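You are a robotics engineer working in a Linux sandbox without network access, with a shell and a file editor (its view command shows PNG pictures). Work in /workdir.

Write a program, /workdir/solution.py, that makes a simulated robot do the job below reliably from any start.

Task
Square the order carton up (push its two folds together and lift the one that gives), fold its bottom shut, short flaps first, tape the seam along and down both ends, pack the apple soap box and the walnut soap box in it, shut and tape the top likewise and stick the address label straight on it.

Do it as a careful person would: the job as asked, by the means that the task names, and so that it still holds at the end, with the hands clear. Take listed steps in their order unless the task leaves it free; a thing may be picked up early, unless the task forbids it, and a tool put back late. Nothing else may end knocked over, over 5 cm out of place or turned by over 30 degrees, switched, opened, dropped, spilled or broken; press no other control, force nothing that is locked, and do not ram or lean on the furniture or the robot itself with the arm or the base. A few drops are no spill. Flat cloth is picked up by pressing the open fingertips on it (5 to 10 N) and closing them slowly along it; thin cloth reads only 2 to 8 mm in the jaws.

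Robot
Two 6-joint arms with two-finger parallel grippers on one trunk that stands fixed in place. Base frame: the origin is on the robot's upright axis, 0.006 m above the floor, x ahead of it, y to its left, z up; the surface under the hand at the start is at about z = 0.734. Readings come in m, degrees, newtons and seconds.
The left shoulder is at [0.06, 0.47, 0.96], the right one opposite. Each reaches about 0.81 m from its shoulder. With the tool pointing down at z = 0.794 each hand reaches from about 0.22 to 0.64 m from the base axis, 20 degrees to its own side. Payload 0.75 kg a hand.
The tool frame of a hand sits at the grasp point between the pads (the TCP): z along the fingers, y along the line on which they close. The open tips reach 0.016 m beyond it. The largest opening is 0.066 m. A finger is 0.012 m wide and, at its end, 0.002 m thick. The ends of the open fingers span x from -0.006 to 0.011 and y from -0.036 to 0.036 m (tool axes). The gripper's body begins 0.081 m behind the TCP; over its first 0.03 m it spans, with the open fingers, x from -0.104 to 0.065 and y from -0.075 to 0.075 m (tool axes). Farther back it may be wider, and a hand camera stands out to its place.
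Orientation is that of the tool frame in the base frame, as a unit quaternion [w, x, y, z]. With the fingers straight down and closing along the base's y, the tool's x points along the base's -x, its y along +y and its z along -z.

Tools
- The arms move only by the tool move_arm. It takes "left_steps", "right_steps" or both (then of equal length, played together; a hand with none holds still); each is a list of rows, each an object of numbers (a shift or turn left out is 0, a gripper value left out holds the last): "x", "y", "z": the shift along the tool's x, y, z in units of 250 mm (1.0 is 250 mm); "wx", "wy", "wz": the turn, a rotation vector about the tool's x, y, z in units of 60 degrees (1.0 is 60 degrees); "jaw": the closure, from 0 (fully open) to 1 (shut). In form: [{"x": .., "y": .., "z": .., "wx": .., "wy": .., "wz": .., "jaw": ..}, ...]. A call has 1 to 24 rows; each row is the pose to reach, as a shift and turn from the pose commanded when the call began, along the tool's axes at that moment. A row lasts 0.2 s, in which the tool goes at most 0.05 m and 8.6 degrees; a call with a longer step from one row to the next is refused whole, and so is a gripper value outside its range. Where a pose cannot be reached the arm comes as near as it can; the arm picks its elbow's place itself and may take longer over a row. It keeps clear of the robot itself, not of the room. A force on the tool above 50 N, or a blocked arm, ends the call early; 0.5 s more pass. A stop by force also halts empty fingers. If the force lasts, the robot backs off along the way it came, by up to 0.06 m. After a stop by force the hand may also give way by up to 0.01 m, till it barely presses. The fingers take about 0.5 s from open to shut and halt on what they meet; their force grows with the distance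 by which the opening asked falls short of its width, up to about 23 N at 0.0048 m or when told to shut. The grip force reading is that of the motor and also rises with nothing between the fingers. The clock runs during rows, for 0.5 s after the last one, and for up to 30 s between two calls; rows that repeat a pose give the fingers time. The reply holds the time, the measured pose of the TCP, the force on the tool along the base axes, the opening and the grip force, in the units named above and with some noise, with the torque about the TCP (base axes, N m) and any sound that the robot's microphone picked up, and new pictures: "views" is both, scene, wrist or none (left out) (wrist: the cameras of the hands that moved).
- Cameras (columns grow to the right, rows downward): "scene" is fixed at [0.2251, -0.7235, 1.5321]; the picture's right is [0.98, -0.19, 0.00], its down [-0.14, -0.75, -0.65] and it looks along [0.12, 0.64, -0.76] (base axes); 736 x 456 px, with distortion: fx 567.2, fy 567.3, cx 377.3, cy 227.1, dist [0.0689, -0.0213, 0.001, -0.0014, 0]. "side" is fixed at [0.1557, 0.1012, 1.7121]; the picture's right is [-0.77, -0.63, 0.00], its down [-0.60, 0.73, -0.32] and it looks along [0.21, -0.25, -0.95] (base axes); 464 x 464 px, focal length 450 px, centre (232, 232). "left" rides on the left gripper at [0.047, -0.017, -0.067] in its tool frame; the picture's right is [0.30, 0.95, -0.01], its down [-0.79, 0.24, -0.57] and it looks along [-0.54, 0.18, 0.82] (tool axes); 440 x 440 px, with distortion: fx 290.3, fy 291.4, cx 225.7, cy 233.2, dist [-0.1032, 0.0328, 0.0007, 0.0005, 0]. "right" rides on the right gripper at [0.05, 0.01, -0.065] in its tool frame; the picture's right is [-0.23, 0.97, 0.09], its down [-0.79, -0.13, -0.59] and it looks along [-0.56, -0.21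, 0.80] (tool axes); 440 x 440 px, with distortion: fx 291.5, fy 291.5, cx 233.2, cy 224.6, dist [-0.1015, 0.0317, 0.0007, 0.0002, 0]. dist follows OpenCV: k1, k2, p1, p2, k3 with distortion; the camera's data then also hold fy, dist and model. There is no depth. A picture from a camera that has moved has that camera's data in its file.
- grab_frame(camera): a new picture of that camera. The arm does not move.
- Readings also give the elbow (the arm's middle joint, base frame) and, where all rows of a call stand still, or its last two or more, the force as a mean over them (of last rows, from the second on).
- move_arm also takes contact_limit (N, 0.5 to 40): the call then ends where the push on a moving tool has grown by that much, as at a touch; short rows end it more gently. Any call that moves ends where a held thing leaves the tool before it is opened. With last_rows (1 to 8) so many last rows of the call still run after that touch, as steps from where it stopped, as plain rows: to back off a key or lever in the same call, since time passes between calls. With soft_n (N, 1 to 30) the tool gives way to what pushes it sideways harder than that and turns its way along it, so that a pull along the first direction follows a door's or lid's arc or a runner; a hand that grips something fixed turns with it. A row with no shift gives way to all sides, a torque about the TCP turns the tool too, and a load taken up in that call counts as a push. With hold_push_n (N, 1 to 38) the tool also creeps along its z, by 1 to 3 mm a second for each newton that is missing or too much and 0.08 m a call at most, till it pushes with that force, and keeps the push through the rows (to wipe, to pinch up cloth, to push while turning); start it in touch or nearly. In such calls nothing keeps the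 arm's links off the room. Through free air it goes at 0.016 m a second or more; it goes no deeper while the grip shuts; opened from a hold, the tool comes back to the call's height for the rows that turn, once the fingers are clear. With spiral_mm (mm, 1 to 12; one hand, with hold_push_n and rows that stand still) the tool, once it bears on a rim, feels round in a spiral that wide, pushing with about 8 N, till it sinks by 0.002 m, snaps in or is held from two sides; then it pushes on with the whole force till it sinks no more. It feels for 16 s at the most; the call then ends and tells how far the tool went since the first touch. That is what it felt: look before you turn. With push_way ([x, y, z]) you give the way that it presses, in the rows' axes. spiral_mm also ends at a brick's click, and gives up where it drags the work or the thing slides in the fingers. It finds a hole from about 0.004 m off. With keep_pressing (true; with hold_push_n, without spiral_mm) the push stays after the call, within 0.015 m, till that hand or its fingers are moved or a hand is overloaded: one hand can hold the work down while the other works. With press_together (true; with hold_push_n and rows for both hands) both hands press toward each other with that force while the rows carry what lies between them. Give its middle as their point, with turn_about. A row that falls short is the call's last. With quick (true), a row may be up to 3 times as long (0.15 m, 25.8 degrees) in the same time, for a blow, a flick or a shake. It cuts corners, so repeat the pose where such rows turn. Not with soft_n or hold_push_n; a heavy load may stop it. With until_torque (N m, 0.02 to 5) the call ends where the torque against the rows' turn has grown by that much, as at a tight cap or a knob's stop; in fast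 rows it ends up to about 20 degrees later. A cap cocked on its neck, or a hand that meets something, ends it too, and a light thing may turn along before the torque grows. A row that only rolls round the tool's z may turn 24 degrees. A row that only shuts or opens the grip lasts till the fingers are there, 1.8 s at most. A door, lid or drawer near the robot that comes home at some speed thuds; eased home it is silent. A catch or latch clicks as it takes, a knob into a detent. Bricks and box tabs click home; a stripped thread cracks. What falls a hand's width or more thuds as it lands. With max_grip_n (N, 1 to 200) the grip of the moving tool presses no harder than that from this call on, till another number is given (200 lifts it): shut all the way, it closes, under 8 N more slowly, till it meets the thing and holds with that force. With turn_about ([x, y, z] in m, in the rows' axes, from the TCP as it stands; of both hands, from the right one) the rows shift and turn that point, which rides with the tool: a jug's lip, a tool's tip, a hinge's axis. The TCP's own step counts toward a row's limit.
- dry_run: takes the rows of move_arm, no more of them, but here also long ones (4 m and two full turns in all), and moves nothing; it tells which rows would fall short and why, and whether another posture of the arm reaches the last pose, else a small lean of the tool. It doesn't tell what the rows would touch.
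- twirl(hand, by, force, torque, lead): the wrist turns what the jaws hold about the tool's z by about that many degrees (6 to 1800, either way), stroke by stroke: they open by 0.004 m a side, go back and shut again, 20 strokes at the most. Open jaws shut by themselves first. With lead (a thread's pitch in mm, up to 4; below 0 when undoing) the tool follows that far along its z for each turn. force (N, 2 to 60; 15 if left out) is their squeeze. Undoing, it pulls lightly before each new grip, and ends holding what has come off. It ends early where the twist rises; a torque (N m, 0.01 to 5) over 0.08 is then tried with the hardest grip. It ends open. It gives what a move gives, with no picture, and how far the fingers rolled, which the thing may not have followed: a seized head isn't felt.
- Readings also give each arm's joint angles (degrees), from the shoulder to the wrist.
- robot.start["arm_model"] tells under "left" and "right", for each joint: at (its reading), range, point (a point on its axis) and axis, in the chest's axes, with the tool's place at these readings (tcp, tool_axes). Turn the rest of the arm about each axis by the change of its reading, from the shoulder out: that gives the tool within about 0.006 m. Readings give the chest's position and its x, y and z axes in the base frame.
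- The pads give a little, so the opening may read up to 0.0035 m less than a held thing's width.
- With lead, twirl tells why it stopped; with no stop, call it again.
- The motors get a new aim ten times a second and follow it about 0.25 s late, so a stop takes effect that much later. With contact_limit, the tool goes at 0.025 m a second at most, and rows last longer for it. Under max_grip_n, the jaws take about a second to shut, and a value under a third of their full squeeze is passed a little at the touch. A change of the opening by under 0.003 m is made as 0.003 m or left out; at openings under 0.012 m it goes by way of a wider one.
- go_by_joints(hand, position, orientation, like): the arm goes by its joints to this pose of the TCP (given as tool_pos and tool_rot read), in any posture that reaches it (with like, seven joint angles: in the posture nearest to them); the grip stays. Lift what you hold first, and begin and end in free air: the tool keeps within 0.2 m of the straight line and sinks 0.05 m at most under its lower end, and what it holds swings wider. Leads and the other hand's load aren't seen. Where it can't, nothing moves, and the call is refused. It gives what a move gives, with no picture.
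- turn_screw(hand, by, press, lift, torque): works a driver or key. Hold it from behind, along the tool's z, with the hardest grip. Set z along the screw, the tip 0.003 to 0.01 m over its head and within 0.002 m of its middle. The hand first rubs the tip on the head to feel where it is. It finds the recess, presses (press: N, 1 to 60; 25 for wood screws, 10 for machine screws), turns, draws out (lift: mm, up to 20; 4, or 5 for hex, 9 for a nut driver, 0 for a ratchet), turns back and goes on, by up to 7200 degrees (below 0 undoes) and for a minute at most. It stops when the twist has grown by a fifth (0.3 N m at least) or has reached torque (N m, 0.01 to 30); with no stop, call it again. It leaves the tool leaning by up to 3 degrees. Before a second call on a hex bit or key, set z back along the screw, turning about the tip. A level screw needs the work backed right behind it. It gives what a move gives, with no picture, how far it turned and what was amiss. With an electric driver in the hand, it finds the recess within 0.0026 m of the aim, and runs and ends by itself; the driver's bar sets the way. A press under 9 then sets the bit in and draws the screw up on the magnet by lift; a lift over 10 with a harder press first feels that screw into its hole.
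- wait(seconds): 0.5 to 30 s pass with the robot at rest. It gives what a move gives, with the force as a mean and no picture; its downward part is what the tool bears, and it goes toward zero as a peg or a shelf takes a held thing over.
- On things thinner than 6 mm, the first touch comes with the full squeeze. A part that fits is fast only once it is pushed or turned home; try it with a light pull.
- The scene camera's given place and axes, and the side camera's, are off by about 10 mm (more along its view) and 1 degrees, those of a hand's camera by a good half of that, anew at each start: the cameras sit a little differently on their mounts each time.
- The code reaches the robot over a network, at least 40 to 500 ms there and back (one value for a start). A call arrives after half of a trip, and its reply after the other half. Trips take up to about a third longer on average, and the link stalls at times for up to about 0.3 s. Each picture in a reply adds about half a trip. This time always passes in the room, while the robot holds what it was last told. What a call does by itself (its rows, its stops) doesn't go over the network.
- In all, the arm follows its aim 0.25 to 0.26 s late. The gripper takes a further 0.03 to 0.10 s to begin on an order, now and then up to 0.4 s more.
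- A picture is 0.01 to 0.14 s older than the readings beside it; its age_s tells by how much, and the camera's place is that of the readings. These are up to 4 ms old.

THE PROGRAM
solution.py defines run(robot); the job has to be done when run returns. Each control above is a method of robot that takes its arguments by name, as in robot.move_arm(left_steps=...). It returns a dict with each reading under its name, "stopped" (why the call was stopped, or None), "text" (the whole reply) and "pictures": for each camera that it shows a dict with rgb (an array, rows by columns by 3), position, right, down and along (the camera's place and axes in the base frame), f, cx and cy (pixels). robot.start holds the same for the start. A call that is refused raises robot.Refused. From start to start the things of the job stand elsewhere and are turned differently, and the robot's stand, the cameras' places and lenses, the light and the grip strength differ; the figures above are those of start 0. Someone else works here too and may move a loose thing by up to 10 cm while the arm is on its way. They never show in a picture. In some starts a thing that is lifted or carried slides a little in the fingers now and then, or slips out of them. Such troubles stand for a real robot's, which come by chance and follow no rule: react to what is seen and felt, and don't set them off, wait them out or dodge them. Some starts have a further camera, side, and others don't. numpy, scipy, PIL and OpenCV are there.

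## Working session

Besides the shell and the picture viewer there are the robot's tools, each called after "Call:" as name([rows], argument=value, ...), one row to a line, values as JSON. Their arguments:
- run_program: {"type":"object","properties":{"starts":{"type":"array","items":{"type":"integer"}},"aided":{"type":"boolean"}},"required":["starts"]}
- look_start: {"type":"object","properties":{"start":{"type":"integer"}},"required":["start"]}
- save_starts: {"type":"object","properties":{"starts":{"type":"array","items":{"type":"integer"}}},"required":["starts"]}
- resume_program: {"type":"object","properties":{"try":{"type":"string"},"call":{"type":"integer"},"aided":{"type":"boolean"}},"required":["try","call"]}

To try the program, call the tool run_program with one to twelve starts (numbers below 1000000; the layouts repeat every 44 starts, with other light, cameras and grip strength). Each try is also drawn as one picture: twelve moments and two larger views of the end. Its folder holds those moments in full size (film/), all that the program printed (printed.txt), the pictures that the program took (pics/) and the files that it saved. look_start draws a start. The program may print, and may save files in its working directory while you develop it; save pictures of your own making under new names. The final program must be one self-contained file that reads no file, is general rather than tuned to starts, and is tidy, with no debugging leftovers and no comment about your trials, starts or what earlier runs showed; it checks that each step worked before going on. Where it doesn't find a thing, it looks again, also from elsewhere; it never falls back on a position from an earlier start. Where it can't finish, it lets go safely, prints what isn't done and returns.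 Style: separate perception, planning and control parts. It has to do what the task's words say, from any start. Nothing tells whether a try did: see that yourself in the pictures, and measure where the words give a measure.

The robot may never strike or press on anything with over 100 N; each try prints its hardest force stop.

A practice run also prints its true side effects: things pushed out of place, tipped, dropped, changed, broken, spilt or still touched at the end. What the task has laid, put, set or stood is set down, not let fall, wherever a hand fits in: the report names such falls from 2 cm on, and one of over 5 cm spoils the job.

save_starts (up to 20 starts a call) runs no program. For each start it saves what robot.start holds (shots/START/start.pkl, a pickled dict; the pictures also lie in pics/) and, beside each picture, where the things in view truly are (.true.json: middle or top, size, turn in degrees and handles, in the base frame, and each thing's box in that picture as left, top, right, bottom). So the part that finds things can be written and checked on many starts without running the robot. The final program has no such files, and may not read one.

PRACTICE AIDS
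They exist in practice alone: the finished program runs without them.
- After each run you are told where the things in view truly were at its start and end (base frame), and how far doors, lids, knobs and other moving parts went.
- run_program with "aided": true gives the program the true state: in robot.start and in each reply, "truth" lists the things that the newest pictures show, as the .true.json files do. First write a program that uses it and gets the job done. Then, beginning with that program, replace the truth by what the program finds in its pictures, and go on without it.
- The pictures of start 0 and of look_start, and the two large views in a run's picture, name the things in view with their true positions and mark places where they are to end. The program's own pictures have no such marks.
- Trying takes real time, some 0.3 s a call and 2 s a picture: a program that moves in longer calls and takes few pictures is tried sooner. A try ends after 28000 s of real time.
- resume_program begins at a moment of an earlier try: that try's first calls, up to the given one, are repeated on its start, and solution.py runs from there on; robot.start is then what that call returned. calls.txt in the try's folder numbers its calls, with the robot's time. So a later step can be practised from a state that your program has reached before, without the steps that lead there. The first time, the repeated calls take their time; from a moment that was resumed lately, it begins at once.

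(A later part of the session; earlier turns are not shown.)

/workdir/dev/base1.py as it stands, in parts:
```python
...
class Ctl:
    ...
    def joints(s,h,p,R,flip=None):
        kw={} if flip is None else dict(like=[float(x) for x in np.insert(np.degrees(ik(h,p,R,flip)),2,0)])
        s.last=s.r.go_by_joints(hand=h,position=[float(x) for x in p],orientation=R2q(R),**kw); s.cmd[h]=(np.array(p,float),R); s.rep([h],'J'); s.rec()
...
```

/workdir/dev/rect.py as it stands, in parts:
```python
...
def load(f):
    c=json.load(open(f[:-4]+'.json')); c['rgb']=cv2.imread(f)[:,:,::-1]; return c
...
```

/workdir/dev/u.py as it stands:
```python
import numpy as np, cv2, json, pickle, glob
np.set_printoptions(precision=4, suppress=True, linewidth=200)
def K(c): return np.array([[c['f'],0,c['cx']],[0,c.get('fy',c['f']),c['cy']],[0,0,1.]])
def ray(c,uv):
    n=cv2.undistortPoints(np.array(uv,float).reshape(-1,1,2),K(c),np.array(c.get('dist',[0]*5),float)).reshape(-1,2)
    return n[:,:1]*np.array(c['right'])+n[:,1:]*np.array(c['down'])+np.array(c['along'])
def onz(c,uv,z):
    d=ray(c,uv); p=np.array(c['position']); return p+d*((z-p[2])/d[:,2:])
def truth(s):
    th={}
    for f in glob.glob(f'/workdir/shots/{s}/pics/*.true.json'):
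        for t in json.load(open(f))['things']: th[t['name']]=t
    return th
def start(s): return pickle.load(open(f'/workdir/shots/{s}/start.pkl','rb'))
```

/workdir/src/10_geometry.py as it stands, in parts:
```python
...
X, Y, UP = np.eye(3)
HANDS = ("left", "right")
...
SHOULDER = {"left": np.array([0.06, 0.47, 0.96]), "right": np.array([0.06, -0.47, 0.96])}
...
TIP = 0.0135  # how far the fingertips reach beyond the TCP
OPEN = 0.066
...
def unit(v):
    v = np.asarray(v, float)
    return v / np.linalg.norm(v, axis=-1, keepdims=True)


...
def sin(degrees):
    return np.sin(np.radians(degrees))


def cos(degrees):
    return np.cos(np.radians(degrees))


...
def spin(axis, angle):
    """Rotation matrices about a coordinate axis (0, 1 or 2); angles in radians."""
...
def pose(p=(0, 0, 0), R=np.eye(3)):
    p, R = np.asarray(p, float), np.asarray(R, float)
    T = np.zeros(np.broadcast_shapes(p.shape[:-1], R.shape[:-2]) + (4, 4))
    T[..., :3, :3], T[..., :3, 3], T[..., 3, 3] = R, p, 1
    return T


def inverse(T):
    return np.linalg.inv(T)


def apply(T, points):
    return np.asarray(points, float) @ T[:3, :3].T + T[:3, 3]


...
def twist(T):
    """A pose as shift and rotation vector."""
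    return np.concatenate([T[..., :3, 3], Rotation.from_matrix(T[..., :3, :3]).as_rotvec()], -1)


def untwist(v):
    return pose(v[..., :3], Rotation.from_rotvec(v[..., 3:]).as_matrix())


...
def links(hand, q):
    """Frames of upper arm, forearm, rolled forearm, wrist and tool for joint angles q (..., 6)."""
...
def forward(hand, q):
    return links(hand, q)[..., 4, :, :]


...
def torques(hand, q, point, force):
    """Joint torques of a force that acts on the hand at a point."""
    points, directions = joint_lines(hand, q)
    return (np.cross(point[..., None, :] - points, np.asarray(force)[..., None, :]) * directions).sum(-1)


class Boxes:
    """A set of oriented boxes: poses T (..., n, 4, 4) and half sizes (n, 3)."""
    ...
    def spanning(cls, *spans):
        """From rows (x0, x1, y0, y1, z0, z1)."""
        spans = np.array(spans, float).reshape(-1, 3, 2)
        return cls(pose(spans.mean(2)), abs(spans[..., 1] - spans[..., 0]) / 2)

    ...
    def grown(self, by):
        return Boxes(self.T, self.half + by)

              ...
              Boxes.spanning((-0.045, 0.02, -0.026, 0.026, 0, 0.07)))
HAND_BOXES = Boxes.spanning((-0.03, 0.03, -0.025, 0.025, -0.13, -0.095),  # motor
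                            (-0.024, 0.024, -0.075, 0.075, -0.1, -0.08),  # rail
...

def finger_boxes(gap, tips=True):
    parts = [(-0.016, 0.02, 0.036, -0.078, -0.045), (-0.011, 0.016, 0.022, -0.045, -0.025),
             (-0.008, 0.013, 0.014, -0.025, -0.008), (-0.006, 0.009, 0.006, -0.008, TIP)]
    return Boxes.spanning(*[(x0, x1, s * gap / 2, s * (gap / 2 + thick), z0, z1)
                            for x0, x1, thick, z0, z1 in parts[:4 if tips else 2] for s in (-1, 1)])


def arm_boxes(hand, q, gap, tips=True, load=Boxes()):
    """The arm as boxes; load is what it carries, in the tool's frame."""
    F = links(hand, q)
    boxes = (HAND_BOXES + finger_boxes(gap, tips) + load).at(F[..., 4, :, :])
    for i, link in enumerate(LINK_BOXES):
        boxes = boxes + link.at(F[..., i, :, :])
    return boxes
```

View /workdir/pics/m.png

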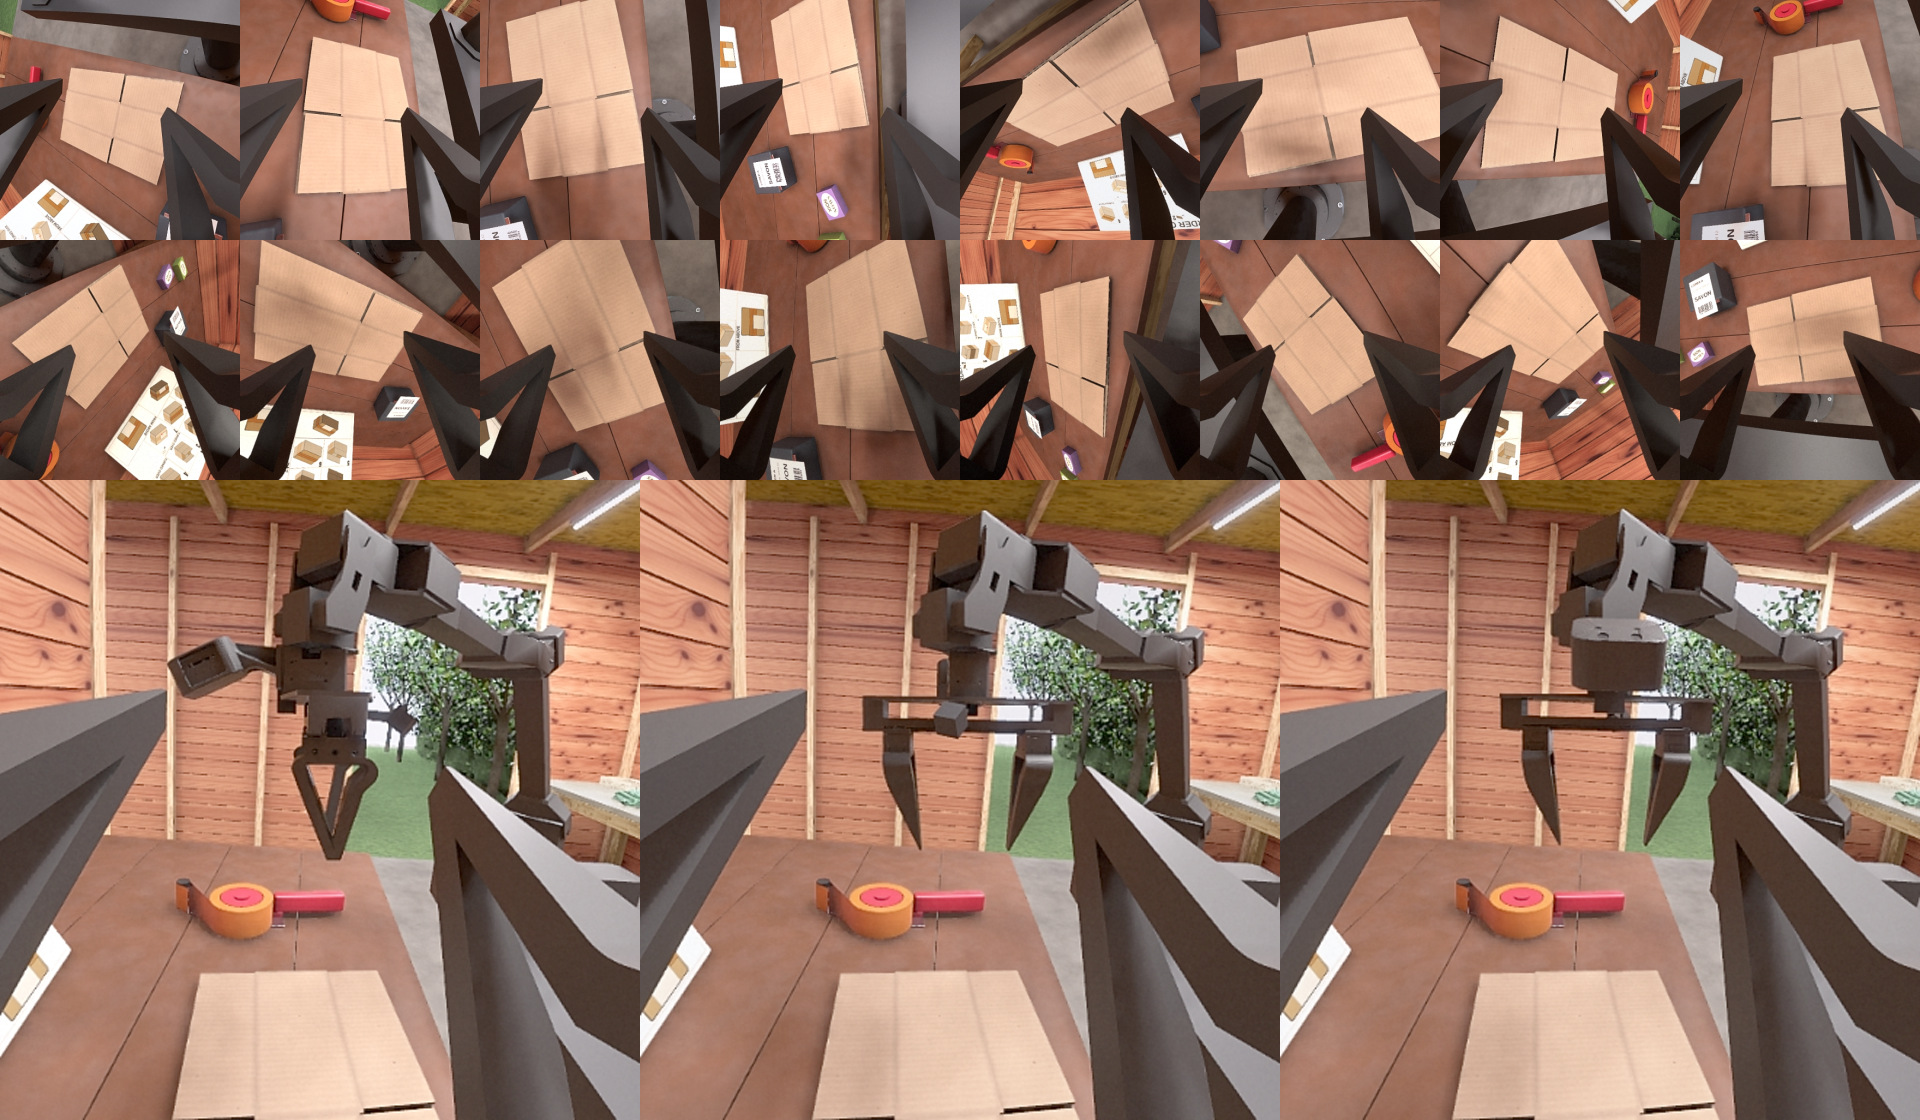

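```bash
cd /workdir && python3 - <<'E'
s=open('src/10_geometry.py').read()
a=s.index('HAND_BOXES'); b=s.index('STAND =')
s=s[:a]+'''HAND_BOXES = Boxes.spanning((-0.037, 0.017, -0.018, 0.018, -0.145, -0.1),  # motor
                            (-0.017, 0.024, -0.075, 0.075, -0.107, -0.081),  # rail
                            (-0.114, -0.062, -0.022, 0.022, -0.145, -0.1),  # block on the back
                            (-0.07, -0.03, -0.015, 0.015, -0.143, -0.12),  # its bracket
                            (0.024, 0.065, -0.028, 0.028, -0.09, -0.055))  # camera
'''+s[b:]
a=s.index('def finger_boxes'); b=s.index('def arm_boxes')
s=s[:a]+'''def finger_boxes(gap, tips=True):
    parts = [(0.03, 0.01, 0.036, -0.081, -0.04), (0.023, 0.006, 0.025, -0.04, -0.022),
             (0.016, 0.003, 0.016, -0.022, -0.004), (0.009, 0, 0.007, -0.004, TIP)]
    return Boxes.spanning(*[(-wide, wide, s * (gap / 2 + inner), s * (gap / 2 + outer), z0, z1)
                            for wide, inner, outer, z0, z1 in parts[:4 if tips else 2] for s in (-1, 1)])


'''+s[b:]
open('src/10_geometry.py','w').write(s)
E
cat > src/30_vision.py <<'E'


# ======================================================================================
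# Perception: pictures, and fitting the outlines of known things to their edges
# ======================================================================================

DIRECTIONS = 12  # edges are sorted into so many directions


class Outline:
    """Points on the edges of a thing, with the edge's direction and the normals of the two faces that meet there."""

    def __init__(self, points, along, faces):
        self.points = np.asarray(points, float)
        self.along = np.broadcast_to(along, self.points.shape)
        self.faces = np.broadcast_to(faces, (len(self.points), 2, 3))

    @classmethod
    def line(cls, a, b, count, faces=(UP, UP)):
        a, b = np.asarray(a, float), np.asarray(b, float)
        return cls(a + np.outer((np.arange(count) + 0.5) / count, b - a), unit(b - a), faces)

    @classmethod
    def circle(cls, centre, radius, count, start=0, stop=360):
        turns = spin(2, np.radians(start + (stop - start) * (np.arange(count) + 0.5) / count))
        return cls(centre + radius * turns[..., 0], turns[..., 1], (UP, UP))

    @classmethod
    def polygon(cls, corners, spacing, face=UP):
        corners = np.asarray(corners, float)
        return cls.joined([cls.line(a, b, int(np.linalg.norm(b - a) / spacing + 0.53), (face, face))
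                           for a, b in zip(corners, np.roll(corners, -1, 0))])

    @classmethod
    def box(cls, half, spacing):
        lines, E = [], np.eye(3)
        for i, j, k in ((0, 1, 2), (1, 2, 0), (2, 0, 1)):
            for s, t in ((1, 1), (1, -1), (-1, 1), (-1, -1)):
                middle = (s * E[j] + t * E[k]) * half
                lines.append(cls.line(middle - E[i] * half, middle + E[i] * half, int(2 * half[i] / spacing), (s * E[j], t * E[k])))
        return cls.joined(lines)

    @classmethod
    def joined(cls, parts):
        return cls(*(np.concatenate([getattr(p, name) for p in parts]) for name in ("points", "along", "faces")))

    def at(self, T):
        return Outline(apply(T, self.points), self.along @ T[:3, :3].T, self.faces @ T[:3, :3].T)

    def __getitem__(self, which):
        return Outline(self.points[which], self.along[which], self.faces[which])


def hidden(points, eye, solids):
    """Which points lie behind one of the boxes."""
    R, centre = solids.T[:, :3, :3], solids.T[:, None, :3, 3]
    start, ray = (eye - centre) @ R, (points - eye) @ R + 1e-12
    half = np.maximum(solids.half[:, None] - 0.0004, 1e-4) * np.sign(ray)
    enter, leave = ((-half - start) / ray).max(2), ((half - start) / ray).min(2)
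    return ((enter < leave) & (enter < 1) & (leave > 0)).any(0)


class View:
    """An undistorted picture with its camera. T is where the camera truly is, as far as known."""

    def __init__(self, name, picture, joints, gaps):
        self.name, self.joints, self.gaps = name, joints, gaps
        self.focal = np.array([picture["f"], picture.get("fy", picture["f"])], float)
        self.centre = np.array([picture["cx"], picture["cy"]], float)
        R = Rotation.from_matrix(np.column_stack([picture["right"], picture["down"], picture["along"]])).as_matrix()
        self.given = self.T = pose(picture["position"], R)
        rgb = np.ascontiguousarray(picture["rgb"], np.uint8)
        self.size = np.array(rgb.shape[1::-1])
        K = np.array([[self.focal[0], 0, self.centre[0]], [0, self.focal[1], self.centre[1]], [0, 0, 1]])
        source = cv2.initUndistortRectifyMap(K, np.asarray(picture.get("dist", np.zeros(5)), float), None, K,
                                             rgb.shape[1::-1], cv2.CV_32FC2)[0]
        self.rgb = cv2.remap(rgb, source, None, cv2.INTER_CUBIC, borderMode=cv2.BORDER_REPLICATE)
        self.inside = ndimage.binary_erosion(((source >= 0) & (source <= self.size - 1)).all(2), iterations=3)
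        self.clear = self.inside
        self.tone = np.log(cv2.GaussianBlur(self.rgb.astype(np.float32), (0, 0), 0.7) + 30)
        self.slopes = [cv2.Scharr(self.tone, -1, dx, 1 - dx, scale=1 / 32) for dx in (1, 0)]
        self._distances = None

    @property
    def eye(self):
        return self.T[:3, 3]

    def pixels(self, seen):
        return self.centre + self.focal * seen[..., :2] / np.maximum(seen[..., 2:], 1e-4)

    def project(self, points):
        return self.pixels((points - self.eye) @ self.T[:3, :3])

    def on_level(self, pixels, z):
        """Where the rays through these pixels meet the level plane at height z."""
        flat = (np.asarray(pixels, float) - self.centre) / self.focal
        rays = flat @ self.T[:3, :2].T + self.T[:3, 2]
        return self.eye + rays * (z - self.eye[2]) / np.minimum(rays[..., 2:], -1e-3)

    def index(self, pixels):
        whole = np.clip(pixels + 0.5, 0, self.size - 1).astype(int)
        return whole[..., 1], whole[..., 0]

    def cover(self, boxes):
        """Leave out the part of the picture where these boxes are."""
        covered = np.zeros(self.inside.shape, np.uint8)
        for corners in (boxes.corners() - self.eye) @ self.T[:3, :3]:
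            front, behind = corners[corners[:, 2] > 0.01], corners[corners[:, 2] <= 0.01]
            cuts = [a + (b - a) * (a[2] - 0.01) / (a[2] - b[2]) for a in front for b in behind]
            if len(front):
                cv2.fillConvexPoly(covered, cv2.convexHull(self.pixels(np.vstack([front, *cuts])).astype(np.int32)), 1)
        self.clear = self.inside & (covered == 0)

    def sees(self, outline, solids):
        sight = unit(self.eye - outline.points)
        facing = ((outline.faces * sight[:, None]).sum(2) > 0.08).any(1)
        return facing & ~hidden(outline.points, self.eye, solids) & (abs((sight * outline.along).sum(1)) < 0.95)

    def normals(self, outline):
        """Where an outline's points are in the picture, and the directions across it."""
        at = self.project(outline.points)
        return at, unit(self.project(outline.points + 1e-4 * outline.along) - at + 1e-12) @ [[0, 1], [-1, 0]]

    @property
    def distances(self):
        """For faint and for strong edges of each direction: how far each pixel is from one."""
        if self._distances is None:
            dx, dy = self.slopes
            angle = 0.5 * np.arctan2(2 * cv2.blur((dx * dy).sum(2), (3, 3)), cv2.blur((dx * dx - dy * dy).sum(2), (3, 3)))
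            grain = np.median(np.hypot(dx, dy).max(2))
            self._distances = np.empty((2, DIRECTIONS) + angle.shape, np.float16)
            for k, least in enumerate((max(0.018, 2.5 * grain), max(0.05, 5 * grain))):
                edges = cv2.Canny((dx * 4000).astype(np.int16), (dy * 4000).astype(np.int16),
                                  float(3000 * least), float(5000 * least), L2gradient=True) > 0
                for d in range(DIRECTIONS):
                    alike = edges & (abs(np.sin(angle - d * np.pi / DIRECTIONS)) < 0.27)
                    self._distances[k, d] = np.minimum(cv2.distanceTransform((~alike).astype(np.uint8), cv2.DIST_L2, 3), 99)
        return self._distances

    def support(self, at, normals, reach):
        """How well an edge within reach (pixels) bears out each point, from 0 to 1, and whether it is in sight."""
        rows, columns = self.index(at)
        direction = np.round(np.arctan2(normals[..., 1], normals[..., 0]) * DIRECTIONS / np.pi).astype(int) % DIRECTIONS
        off = self.distances[:, direction, rows, columns].astype(np.float32) / reach
        clear = self.clear[rows, columns]
        return np.maximum(1 - off * off, 0).mean(0) * clear, clear

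    def sample(self, image, at):
        values = cv2.remap(image, np.clip(at, -9, 9999).reshape(len(at), -1, 2).astype(np.float32), None, cv2.INTER_LINEAR)
        return values.reshape(at.shape[:-1] + image.shape[2:])

    def match(self, at, normals, reach):
        """For each point, the likeliest edge on its normal: where it is, and a weight."""
        offsets = np.arange(-np.ceil(2 * reach) - 1, np.ceil(2 * reach) + 2)
        probe = at[:, None] + offsets[:, None] * normals[:, None]
        aside = normals[:, None, ::-1] * [1.2, -1.2]
        dx, dy = (sum(self.sample(slope, probe + k * aside) for k in (-1, 0, 1)) / 3 for slope in self.slopes)
        nx, ny = normals.T[:, :, None, None]
        across = np.sqrt(((dx * nx + dy * ny) ** 2).mean(2))
        strength = np.maximum(across - 1.5 * np.sqrt(((dx * ny - dy * nx) ** 2).mean(2)), 0)[:, 1:-1]
        before, here, after = across[:, :-2], across[:, 1:-1], across[:, 2:]
        place = offsets[1:-1] + 0.5 * (after - before) / np.maximum(2 * here - before - after, 1e-6)
        weight = (here >= before) * (here > after) * strength ** 2 / (strength ** 2 + 0.03 ** 2)
        best = np.arange(len(at)), (weight * np.exp(-0.5 * (place / reach) ** 2)).argmax(1)
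        found = at + np.clip(place[best], -99, 99)[:, None] * normals
        return found, weight[best] * self.clear[self.index(at)]
E
cat > dev/lib.py <<'E'
import sys,glob; sys.path.insert(0,'/workdir/dev')
import pickle,json,time
from u import truth,start
for f in sorted(glob.glob('/workdir/src/*.py')): exec(compile(open(f).read(),f,'exec'))
np.set_printoptions(precision=4, suppress=True, linewidth=220)
def out(n,im): cv2.imwrite('/workdir/pics/'+n+'.png',im[:,:,::-1])
def mkview(cam,pic,rd): return View(cam,pic,{h:np.radians(np.delete(rd[h+'_joint angles'],2)) for h in HANDS},{h:rd[h+'_finger_gap'] for h in HANDS})
def dots(v,*sets,sc=2):
    im=cv2.resize(v.rgb,None,fx=sc,fy=sc,interpolation=cv2.INTER_CUBIC); m=cv2.resize((~v.clear).astype(np.uint8),im.shape[1::-1],interpolation=cv2.INTER_NEAREST)>0; im[m,2]=im[m,2]//2+90
    for P,col in zip(sets,((0,255,0),(0,128,255),(255,255,0))):
        for u in v.project(P):
            if abs(u).max()<3000: cv2.circle(im,tuple((((u+.5)*sc-.5)*8).astype(int)),9,col,-1,cv2.LINE_AA,3)
    return im
def grid(ims,cols,n='m'):
    h=max(i.shape[0] for i in ims); w=max(i.shape[1] for i in ims); W=np.zeros((h*((len(ims)+cols-1)//cols),w*cols,3),np.uint8)
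    for k,i in enumerate(ims): W[h*(k//cols):h*(k//cols)+i.shape[0],w*(k%cols):w*(k%cols)+i.shape[1]]=i
    out(n,W)
E
cat > dev/cal0.py <<'E'
from lib import *
from scipy.optimize import least_squares
def flat(g):
    # frame: front wall centre on the table, x to the right fold, z up
    zl=lambda x:.008+(x+.11)*sin(2); zb=.008+.15*sin(2); L=[]; ws,wl,s1,s2,s3,s4=g
    for s in(-1,1):
        L+=[Outline.line([-.105,s*ws,zl(-.105)],[.034,s*ws,zl(.034)],14),Outline.line([.046,s*wl,zb],[.254,s*wl,zb],20),
            Outline.line([-.11+s1,s*.055,.008],[-.11+s1,s*.118,.008],7),Outline.line([.04-s2,s*.055,zb],[.04-s2,s*.118,zb],7),Outline.line([.04+s3,s*.055,zb],[.04+s3,s*.118,zb],7),Outline.line([.26-s4,s*.055,zb],[.26-s4,s*.122,zb],7)]
    L+=[Outline.line([-.11,-.043,.008],[-.11,.043,.008],9),Outline.line([.26,-.046,zb],[.26,.046,zb],9)]
    return Outline.joined(L)
G=np.array([.1215,.1255,.004,.004,.002,.002])
def cartonpose(L):
    T={t['name']:t for e in L for t in e['truth']}; c=T['order carton']; A=[];B=[]
    for n,p in(('',[0,0]),(' back wall',[.15,0]),(' left wall',[-.035,0]),(' right wall',[.185,0]),(' back bottom flap',[.15,-.088]),(' back top flap',[.15,.088]),(' front bottom flap',[0,-.088]),(' front top flap',[0,.088]),(' left bottom flap',[-.035,-.085]),(' left top flap',[-.035,.085]),(' right bottom flap',[.185,-.085])):
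        if 'order carton'+n in T: A.append(complex(*p)); B.append(complex(*T['order carton'+n]['centre'][:2]))
    A=np.array(A);B=np.array(B); r=((B-B.mean())*np.conj(A-A.mean())).sum(); r/=abs(r); o=B.mean()-r*A.mean()
    return pose([o.real,o.imag,c['foot_top_z'][0]],spin(2,np.angle(r)))
if __name__=='__main__':
  for s in(3,5,7):
    L=pickle.load(open(f'/workdir/runs/041_start{s}/log.pkl','rb')); C=cartonpose(L); O=flat(G).at(C); ims=[]; D=[]
    for e in L:
        if 'Q' not in e: continue
        v=mkview(e['cam'],e['pic'],e['read']); h=e['cam']; v.cover(finger_boxes(OPEN).grown(.003).at(forward(h,v.joints[h])))
        at,n=v.normals(O); seen=(O.points-v.eye)@v.T[:3,:3]; r=np.radians(np.arange(-10,10.1,1))
        W=np.stack(np.meshgrid(r,r,r[2:-2:2]),-1).reshape(-1,3); Rs=Rotation.from_rotvec(W).as_matrix(); sc,cl=v.support(v.pixels(seen@Rs),n,7); k=(sc-.3*cl).sum(1).argmax(); v.T=v.T@pose(R=Rs[k])
        for reach in(6,4,2.5,1.5,1.5):
            at,n=v.normals(O); m,w=v.match(at,n,reach); T0=v.T
            def res(x): v.T=T0@untwist(x); return ((v.project(O.points)-m)*n).sum(1)*np.sqrt(w)
            x=least_squares(res,np.zeros(6),loss='cauchy',f_scale=reach/3).x; r=res(x)
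        d=twist(inverse(v.given)@v.T); print(s,h[0],(d[:3]*1e3).round(),np.degrees(d[3:]).round(1),(w>.3).sum(),np.median(abs(r[w>.3])).round(2)) if s==3 else 0
        ims.append(dots(v,O.points,sc=1.5)); D.append(dict(h=h,q=v.joints[h],Q=e['Q'],given=v.given,T=v.T,m=m,n=n,w=w,f=v.focal,c=v.centre,read=e['read']))
    pickle.dump((C,D),open(f'/tmp/cal{s}.pkl','wb'))
    if s==3: grid(ims[::6],3)
E
cd dev && python3 cal0.py
```

```text
3 l [ 9. 12. -9.] [ 3.4  0.4 -4.8] 115 0.16
3 l [ -4.  10. -10.] [ 3.3  3.7 -4.1] 108 0.16
3 l [ -4.   5. -15.] [ 3.1  3.7 -3.1] 100 0.14
3 l [  1.   5. -15.] [ 3.3  2.6 -3.7] 93 0.16
3 l [-5.  7. -8.] [ 2.   4.5 -3.8] 95 0.15
3 l [-9.  1. -4.] [-0.2  4.8 -4.5] 78 0.08
3 l [-3.  6.  1.] [ 0.1  4.6 -4.4] 100 0.2
3 l [-6.  2.  0.] [-0.4  5.1 -3.1] 79 0.09
3 l [11. -4. -6.] [ 2.3  2.2 -5.2] 103 0.14
3 l [  1. -19.  -7.] [-1.   0.6 -5.9] 96 0.23
3 l [-15. -18.   2.] [-3.3  3.  -4.5] 99 0.15
3 l [ 5. -3. -6.] [-0.8  0.1 -5.2] 123 0.12
3 l [-11. -20.  -9.] [ 0.5  3.5 -6.6] 111 0.21
3 l [ -4. -17.  -7.] [ 1.8  2.3 -6. ] 137 0.19
3 l [-15.   8.  -6.] [ 2.1  1.8 -6.8] 103 0.18
3 l [ -6.  -3. -14.] [ 1.7  5.1 -3.5] 112 0.12
3 r [ 3. 16. -9.] [0.1 3.9 1.8] 128 0.11
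3 r [-4.  5. -7.] [-1.3  5.1  2.4] 115 0.74
3 r [-1.  9. -8.] [0.6 3.3 1.1] 112 0.2
3 r [-7.  5. -8.] [0.5 5.3 0. ] 104 0.17
3 r [-11.  -0.  -3.] [-1.   5.5  0.4] 78 0.08
3 r [-20.   0.  -3.] [-1.   6.8  0.2] 108 0.49
3 r [-11.  -1.   3.] [ 0.5  6.7 -0.8] 97 0.17
3 r [-1. -6. -3.] [-3.   4.6  0.6] 119 0.16
3 r [-16.  -9.  -6.] [2.7 5.5 1.4] 141 0.33
3 r [-1.  3. -4.] [ 2.5 -0.7 -2.7] 78 0.17
3 r [ -8.  14. -11.] [ 3.7  0.3 -2.5] 109 0.13
3 r [-4.  0. -0.] [ 0.5 -0.8 -4.6] 94 0.19
3 r [-11.   1.  -4.] [-4.2  2.8  0.8] 106 0.3
3 r [ 2.  6. -8.] [-0.3 -2.5 -1.5] 94 0.35
3 r [-2.  3.  3.] [-2.2  0.  -0.4] 114 0.16
3 r [0. 3. 6.] [-2.6 -0.6 -1.4] 91 0.12
```

View /workdir/pics/m.png

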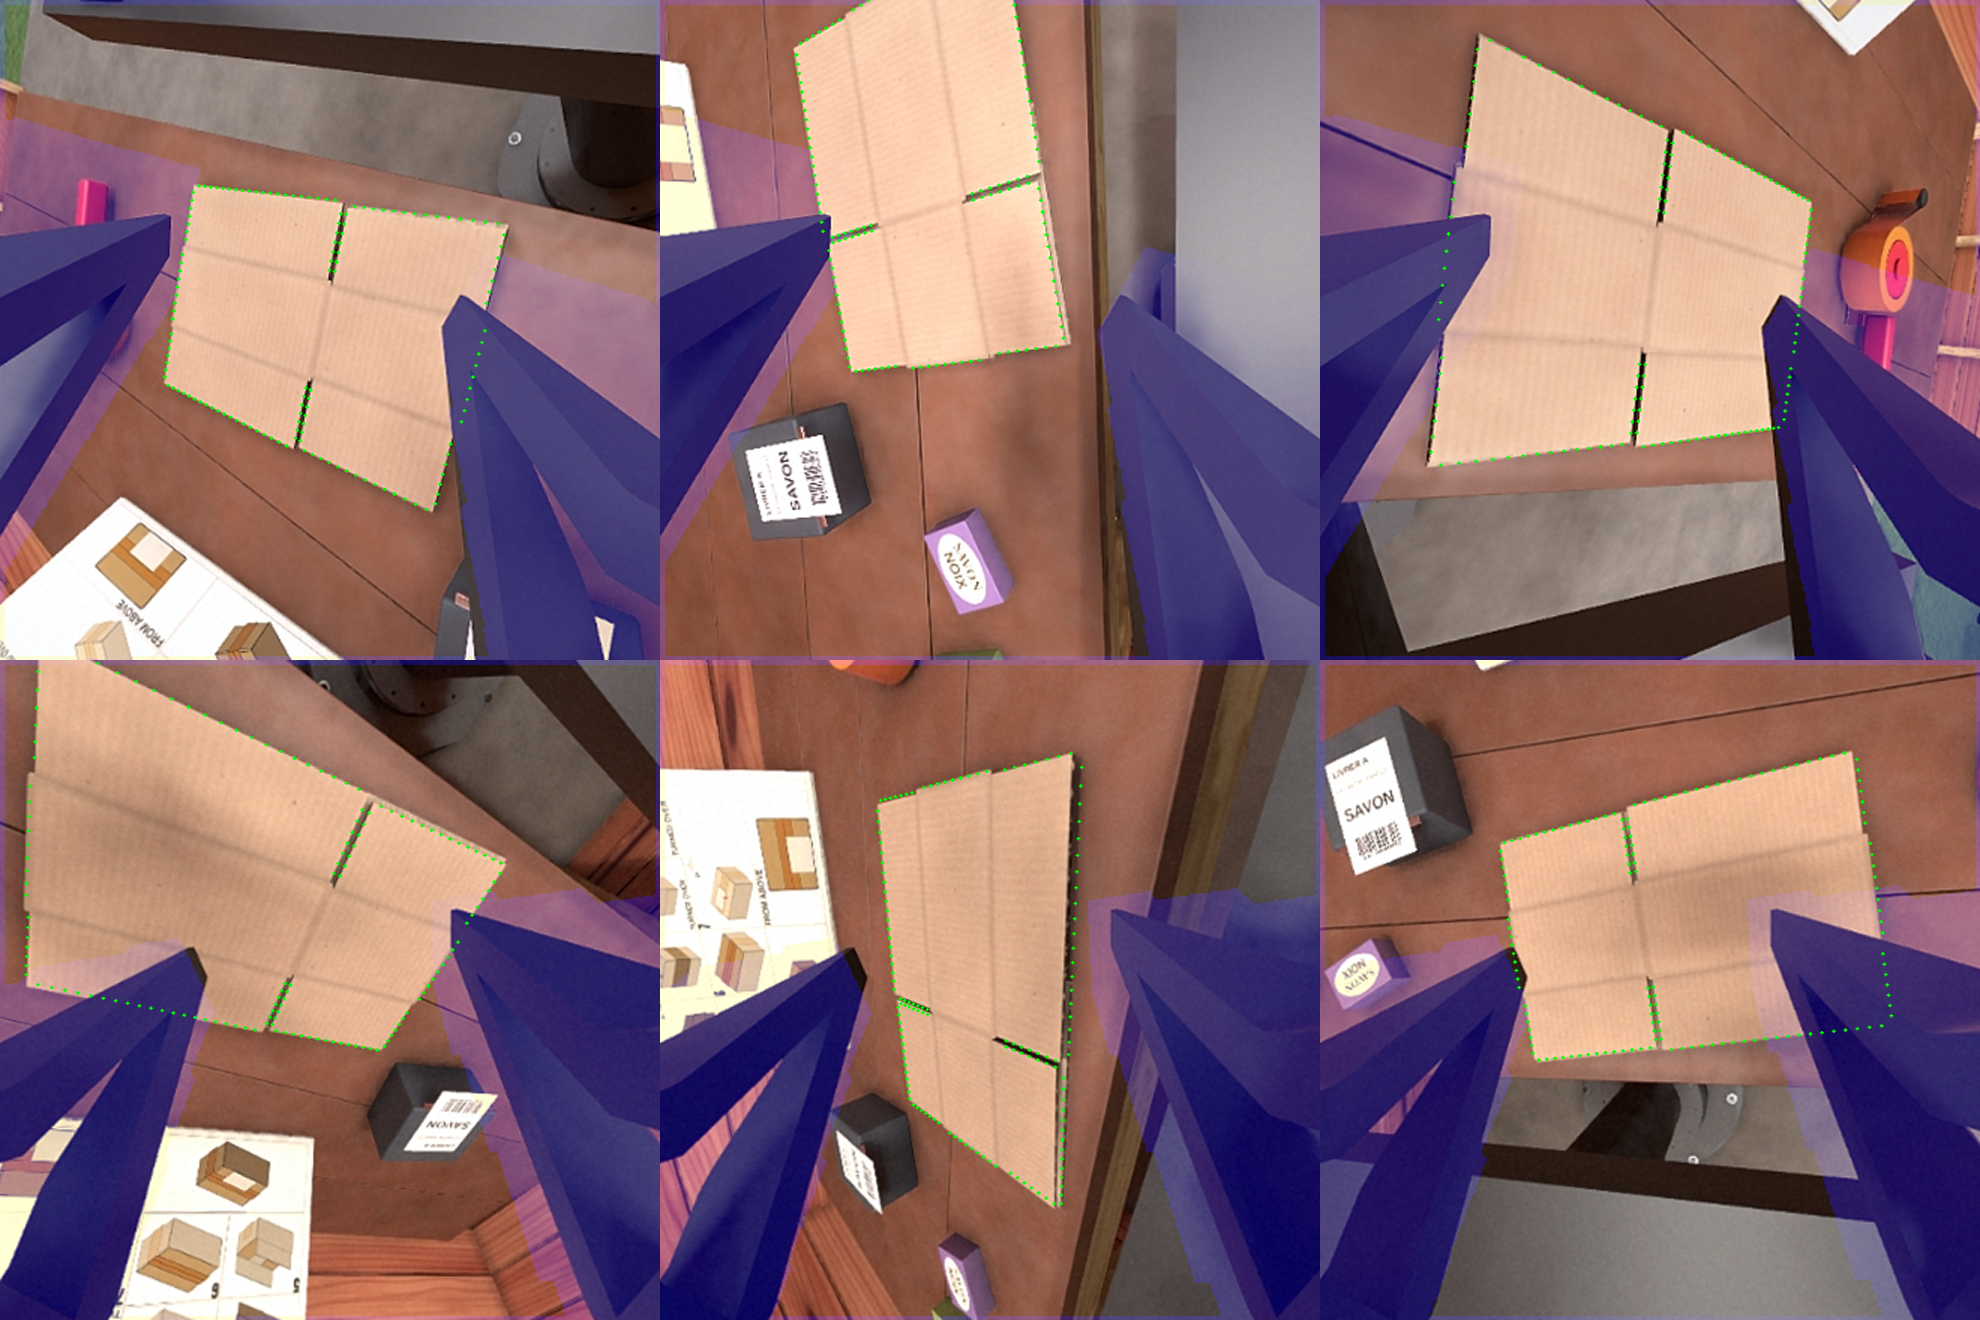

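```bash
cd /workdir/dev && cat > cal1.py <<'E'
from cal0 import *
data={s:pickle.load(open(f'/tmp/cal{s}.pkl','rb')) for s in(3,5,7)}
def grav(h,q):
    F=links(h,q); t=np.zeros(6)
    for k,m,p,nj in((0,.79,[.02,0,.206],2),(1,.32,[0,0,.106],3),(2,.41,[0,0,-.05],4),(3,.115,[-.01,0,.047],5),(4,.62,[-.015,0,-.105],6)): t[:nj]+=torques(h,q,apply(F[k],p),-9.81*m*UP)[:nj]
    return t
def fit(s,h,use,verbose=True):
    C,D=data[s]; D=[d for d in D if d['h']==h]; P=flat(G).at(C).points
    sig=dict(off=np.full(6,.04),mount=np.r_[[.006]*3,[.012]*3],big=np.r_[[.01]*3,[.08]*3],sag=np.array([0,.004,.006,.03,.03,.1])+1e-9,play=np.full(6,.01),dirn=np.full(6,.01),base=np.r_[[.005]*3,[.02]*3],gain=np.full(6,.02),harm=np.full(12,.01))
    S=np.concatenate([sig[u] for u in use])
    for d in D: d['g']=grav(h,d['q']); d['M']=inverse(forward(h,d['q']))@d['given']
    def un(x):
        o={k:np.zeros(len(v)) for k,v in sig.items()}; i=0
        for u in use: o[u]=x[i:i+len(sig[u])]*sig[u]; i+=len(sig[u])
        return o
    def cam(o,d): return pose(SHOULDER[h])@untwist(o['base'])@pose(-SHOULDER[h])@forward(h,d['q']+o['off']+o['sag']*d['g']+o['play']*np.tanh(d['g']/.03)+o['dirn']*np.sign(d['Q'][-1]-d['Q'][-2])+o['gain']*d['q']+o['harm'][:6]*np.sin(d['q'])+o['harm'][6:]*np.cos(d['q']))@d['M']@untwist(o['mount']+o['big'])
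    def r1(o,d): T=cam(o,d); X_=(P-T[:3,3])@T[:3,:3]; return ((d['c']+d['f']*X_[:,:2]/X_[:,2:]-d['m'])*d['n']).sum(1)[d['w']>.3]
    def res(x): o=un(x); return np.concatenate([r1(o,d) for d in D]+[x*.3]*20)
    x=least_squares(res,np.zeros(len(S))).x; x=least_squares(res,x,loss='soft_l1').x; o=un(x)
    print(s,h[0],use,'rms px',np.array([np.sqrt((r1(o,d)**2).mean()) for d in D]).round(1))
    if verbose:
        for u in use: print('     ',u,(o[u]*([1e3]*3+[57.3]*3 if u in('mount','big','base') else 57.3)).round(2))
    return o
if __name__=='__main__':
  for use in(['off','mount'],['off','mount','sag'],['off','mount','sag','play'],['off','mount','sag','play','dirn'],['off','big','sag','base'],['off','mount','sag','gain'],['off','mount','sag','harm']):
    for s,h in((3,'left'),(3,'right'),(7,'left')): fit(s,h,use,False)
E
python3 cal1.py
```

```text
3 l ['off', 'mount'] rms px [1.2 0.9 1.3 1.9 1.5 0.7 1.  0.5 0.9 1.2 2.  1.5 1.  0.8 0.8 0.6]
3 r ['off', 'mount'] rms px [0.7 1.6 0.9 1.1 0.8 1.3 0.9 0.8 3.  1.1 0.8 0.6 1.  1.9 1.  0.8]
7 l ['off', 'mount'] rms px [1.  1.1 0.9 0.9 1.2 0.9 1.1 1.5 2.  1.9 1.4 1.4 0.8 0.6 1.  1.2]
3 l ['off', 'mount', 'sag'] rms px [1.3 1.  1.3 1.9 1.6 0.8 0.9 0.4 0.9 1.1 1.9 1.4 1.  0.7 0.7 0.6]
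3 r ['off', 'mount', 'sag'] rms px [0.7 1.5 1.  1.  0.9 1.2 0.9 0.6 3.2 0.9 0.9 0.5 1.  1.8 1.  0.7]
7 l ['off', 'mount', 'sag'] rms px [1.  1.1 0.9 0.8 0.9 0.9 1.1 1.3 2.1 1.8 1.5 1.5 0.7 0.8 1.  1.1]
3 l ['off', 'mount', 'sag', 'play'] rms px [1.2 0.9 1.2 1.9 1.6 0.8 0.9 0.4 0.9 1.1 2.  1.4 1.  0.7 0.7 0.7]
3 r ['off', 'mount', 'sag', 'play'] rms px [0.6 1.5 0.9 0.9 1.  1.2 0.7 0.7 3.  0.8 1.1 0.6 1.  1.5 1.  0.8]
7 l ['off', 'mount', 'sag', 'play'] rms px [1.  1.  0.9 0.7 0.9 1.  1.  1.3 2.2 1.8 1.4 1.3 0.7 0.8 1.  1.3]
3 l ['off', 'mount', 'sag', 'play', 'dirn'] rms px [1.1 1.  1.  1.2 1.3 0.6 0.7 0.4 0.8 0.9 2.2 1.4 0.9 0.7 0.7 0.7]
3 r ['off', 'mount', 'sag', 'play', 'dirn'] rms px [0.6 1.4 0.9 0.9 0.9 1.1 0.6 0.7 2.9 0.8 0.8 0.4 1.  1.3 1.2 0.8]
7 l ['off', 'mount', 'sag', 'play', 'dirn'] rms px [0.9 1.2 0.9 0.7 1.  1.  0.9 1.2 1.7 1.7 1.4 1.4 0.7 0.8 0.9 1.3]
3 l ['off', 'big', 'sag', 'base'] rms px [0.9 0.6 1.3 1.2 1.2 0.7 0.7 0.7 0.5 0.7 1.4 2.3 0.6 0.4 0.6 0.4]
3 r ['off', 'big', 'sag', 'base'] rms px [0.7 1.4 0.8 0.9 0.8 1.2 1.2 0.7 2.2 0.9 0.9 0.4 1.1 1.9 0.9 0.7]
7 l ['off', 'big', 'sag', 'base'] rms px [1.1 0.7 0.6 0.7 1.1 0.5 0.8 0.9 0.9 1.  1.2 1.6 0.7 0.5 1.2 0.9]
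3 l ['off', 'mount', 'sag', 'gain'] rms px [1.1 1.  1.3 1.2 1.6 0.8 0.7 0.4 1.  1.1 1.8 1.  1.1 0.7 0.5 0.4]
3 r ['off', 'mount', 'sag', 'gain'] rms px [0.7 1.6 1.  0.9 0.8 1.3 0.8 0.6 3.  1.  0.7 0.5 0.9 1.7 0.9 0.9]
7 l ['off', 'mount', 'sag', 'gain'] rms px [0.9 1.1 0.9 0.8 1.1 0.8 0.9 1.4 1.9 1.7 1.1 1.4 0.8 0.6 1.  1. ]
3 l ['off', 'mount', 'sag', 'harm'] rms px [1.2 1.  0.8 1.2 1.5 0.7 0.7 0.3 1.  1.  1.7 1.  1.  0.7 0.5 0.5]
3 r ['off', 'mount', 'sag', 'harm'] rms px [0.6 1.3 1.  1.1 0.7 1.3 0.9 0.9 2.7 0.9 0.7 0.4 0.9 1.3 0.9 0.7]
7 l ['off', 'mount', 'sag', 'harm'] rms px [0.8 1.1 0.8 0.7 0.9 0.8 0.9 1.3 1.  1.6 1.2 1.2 0.8 0.7 0.8 0.9]
```

```bash
cd /workdir/dev
cat > cal2.py <<'E'
from cal1 import *
import cal1
def cam(h,o,d): return pose(SHOULDER[h])@untwist(o['base'])@pose(-SHOULDER[h])@forward(h,d['q']+o['off']+o['sag']*d['g'])@d['M']@untwist(o['mount']+o['big'])
R=[];ims=[]
for s in(3,5,7):
    L=[e for e in pickle.load(open(f'/workdir/runs/041_start{s}/log.pkl','rb')) if 'Q' in e]; C,D=data[s]; O=flat(G).at(C)
    for h in HANDS:
        o=fit(s,h,['off','mount','base'],False)
        for k,(e,d) in enumerate(zip(L,D)):
            if d['h']!=h: continue
            v=mkview(h,e['pic'],e['read']); v.cover(finger_boxes(OPEN).grown(.003).at(forward(h,v.joints[h]))); v.T=cam(h,o,d); at,n=v.normals(O); d['m'],d['w']=v.match(at,n,1.5); d['n']=n
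            eye=apply(inverse(C),v.eye); P=flat(G); 
            out_=np.where(abs(P.along[:,:1])>.5,np.sign(P.points[:,1:2])*Y,np.where(((P.points[:,:1]>0)&(P.points[:,:1]<.04))|(P.points[:,:1]>.2),X,-X))
            d['w']=d['w']*((unit(eye-P.points)*out_).sum(1)<0.02)
            r=((apply(inverse(C),v.on_level(d['m'],O.points[:,2:]))-P.points)*out_).sum(1); R.append(np.where(d['w']>.3,r,np.nan))
            if s==3 and k in(18,22):
                xs=np.arange(-.12,.27,.0002); ys=np.arange(0.02,.135,.0002); W=np.stack(np.broadcast_arrays(xs[None],-ys[:,None],np.interp(xs,[-.11,.04],[.008,.0132])[None]),-1)
                im=v.sample(v.rgb,v.project(apply(C,W))); im[::6,50::50]=(0,0,255); im[::50,::6]=(0,0,255); ims.append(im)
        for use in(['off','mount'],['off','mount','base'],['off','mount','base','sag']): fit(s,h,use,len(use)==4)
R=np.array(R); i=0
for n in[14,20,7,7,7,7]*2+[9,9]: print(flat(G).points[i:i+n].mean(0),(np.nanpercentile(R[:,i:i+n],[25,50,75])*1e3).round(1)); i+=n
grid(ims,1)
E
python3 cal2.py
```

```text
3 l ['off', 'mount', 'base'] rms px [0.9 0.6 1.2 1.3 1.1 0.6 0.7 0.7 0.5 0.7 1.4 2.4 0.7 0.5 0.6 0.4]
3 l ['off', 'mount'] rms px [1.4 1.  1.1 1.8 1.5 0.9 0.8 0.7 0.9 1.1 1.6 0.9 1.3 0.7 0.9 0.6]
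3 l ['off', 'mount', 'base'] rms px [1.  0.5 0.9 1.3 1.  0.7 0.7 1.  0.6 0.7 1.  0.7 0.8 0.3 0.7 0.4]
3 l ['off', 'mount', 'base', 'sag'] rms px [0.8 0.5 0.9 1.1 1.  0.8 0.7 1.  0.6 0.7 1.  0.8 0.7 0.2 0.7 0.4]
      off [-0.89  0.95 -0.95  2.39  1.31  2.56]
      mount [ 5.3  -5.01 -3.38  0.26  0.16 -0.29]
      base [ 0.57  5.84 -5.1  -1.43  0.46  0.22]
      sag [ 0.   -0.05  0.12  0.39  0.02  0.76]
3 r ['off', 'mount', 'base'] rms px [0.7 1.4 0.9 0.9 0.9 1.2 1.  0.6 2.8 0.9 0.9 0.5 1.  1.9 0.9 0.6]
3 r ['off', 'mount'] rms px [0.6 0.8 0.9 1.1 1.1 1.4 0.8 0.6 1.1 1.1 0.9 0.7 0.9 1.  1.1 0.8]
3 r ['off', 'mount', 'base'] rms px [0.6 0.7 0.8 1.  1.1 1.4 0.9 0.6 0.9 0.9 0.9 0.6 0.8 0.8 1.  0.8]
3 r ['off', 'mount', 'base', 'sag'] rms px [0.6 0.7 0.8 1.  1.2 1.4 1.  0.6 0.8 0.8 0.8 0.6 0.9 0.8 1.  0.8]
      off [-1.05  0.69  0.26  3.95 -0.28 -3.13]
      mount [-3.55  3.08 -5.99  0.18  0.28 -0.03]
      base [ 0.43 -1.49  2.39 -0.02 -0.47 -0.26]
      sag [ 0.    0.01 -0.09  0.26  0.18  1.27]
5 l ['off', 'mount', 'base'] rms px [0.9 0.7 0.7 0.4 1.2 1.4 1.7 0.8 0.9 1.1 0.6 0.5 0.5 0.4 1.  0.5]
5 l ['off', 'mount'] rms px [1.2 0.7 0.9 0.6 1.7 1.3 1.  1.5 2.6 0.5 0.6 0.7 0.7 1.  1.4 0.6]
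5 l ['off', 'mount', 'base'] rms px [1.1 0.7 0.7 0.4 1.2 1.2 0.9 0.8 0.7 0.8 0.6 0.6 0.4 0.4 1.  0.5]
5 l ['off', 'mount', 'base', 'sag'] rms px [1.  0.7 0.7 0.4 1.  1.2 0.8 0.8 0.7 0.8 0.5 0.6 0.6 0.4 0.9 0.5]
      off [ 1.29  1.12  0.21 -5.2   1.02  6.59]
      mount [ 5.7  -2.54 -5.35  0.13  0.64  0.23]
      base [ 5.67 -2.46 -5.58 -0.75 -0.87 -0.32]
      sag [ 0.   -0.02  0.    0.72  0.39 -1.71]
5 r ['off', 'mount', 'base'] rms px [1.6 0.7 0.8 1.  1.1 0.6 0.8 0.8 0.7 0.8 0.6 0.9 0.5 0.9 0.5 0.5]
5 r ['off', 'mount'] rms px [0.9 0.6 0.8 1.  0.9 0.9 0.7 0.8 0.8 1.  0.7 1.2 0.9 0.8 0.8 0.8]
5 r ['off', 'mount', 'base'] rms px [0.7 0.6 0.8 0.9 0.7 0.6 0.8 0.7 0.7 0.8 0.6 1.  0.5 0.7 0.4 0.5]
5 r ['off', 'mount', 'base', 'sag'] rms px [0.7 0.6 0.9 0.9 0.7 0.5 0.8 0.7 0.6 0.7 0.6 1.  0.5 0.7 0.4 0.5]
      off [ 0.88 -0.01 -0.81 -3.59  0.1   0.73]
      mount [-1.6  -2.05  5.93 -0.2   0.38  0.35]
      base [ 1.24  4.86  1.36 -0.55  0.24  0.22]
      sag [-0.    0.    0.19  0.06 -0.41 -0.04]
7 l ['off', 'mount', 'base'] rms px [1.2 0.7 0.6 0.9 1.2 0.5 0.8 0.9 1.  0.9 1.2 1.6 0.7 0.7 1.3 1. ]
7 l ['off', 'mount'] rms px [0.4 1.  0.9 1.  1.2 1.  1.2 1.7 2.  1.9 1.3 0.7 0.9 0.3 1.  1.3]
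7 l ['off', 'mount', 'base'] rms px [0.2 0.6 0.5 1.  1.1 0.3 0.8 0.8 1.  0.5 1.1 0.4 0.8 0.6 0.9 0.8]
7 l ['off', 'mount', 'base', 'sag'] rms px [0.3 0.6 0.5 0.8 1.1 0.4 0.8 0.8 0.9 0.6 0.9 0.2 0.8 0.3 0.8 0.8]
      off [-0.08  1.14  0.68 -0.15 -3.29  2.55]
      mount [-1.46 -2.38  0.85  0.04 -0.03 -0.31]
      base [-12.83   1.93  -4.62  -0.97   0.1    0.02]
      sag [ 0.   -0.   -0.44  0.63  0.65  2.96]
7 r ['off', 'mount', 'base'] rms px [1.2 1.  1.6 0.9 1.2 0.5 0.5 0.7 0.7 0.9 1.1 0.9 0.7 0.6 0.4 0.8]
7 r ['off', 'mount'] rms px [1.5 1.4 0.9 0.9 1.6 1.1 0.9 1.5 1.2 2.  1.  1.3 1.1 1.3 1.3 1.3]
7 r ['off', 'mount', 'base'] rms px [1.  1.  0.8 0.9 1.2 0.5 0.6 0.8 0.7 0.9 0.5 0.9 0.8 0.7 0.3 0.7]
7 r ['off', 'mount', 'base', 'sag'] rms px [0.9 1.  0.7 0.8 1.2 0.6 0.6 0.7 0.6 0.7 0.4 0.9 0.7 0.6 0.3 0.8]
      off [ 1.29 -0.75  0.25 -4.7   1.   -0.54]
      mount [  2.28  -4.59 -10.41   0.56   0.5    0.16]
      base [ 8.75  6.08  0.92 -0.57  0.32  0.32]
      sag [ 0.    0.08  0.12 -0.09 -0.34 -0.86]
[-0.0355 -0.1215  0.0106] [0.  0.9 2.2]
[ 0.15   -0.1255  0.0132] [-0.1  0.3  0.9]
[-0.106  -0.0865  0.008 ] [0.1 0.5 1.2]
[ 0.036  -0.0865  0.0132] [0.1 0.6 1.1]
[ 0.042  -0.0865  0.0132] [-0.2  0.1  0.7]
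[ 0.258  -0.0885  0.0132] [-2. -1. -0.]
[-0.0355  0.1215  0.0106] [-0.1  0.3  0.9]
[0.15   0.1255 0.0132] [0.2 0.7 1.2]
[-0.106   0.0865  0.008 ] [-1.1 -0.3  0.1]
[0.036  0.0865 0.0132] [0.4 0.8 1.2]
[0.042  0.0865 0.0132] [-1.1 -0.7 -0.4]
[0.258  0.0885 0.0132] [-2.1 -1.4 -0.4]
[-0.11   0.     0.008] [-1.5 -0.8 -0.3]
[0.26   0.     0.0132] [-0.7 -0.2  0.4]
```

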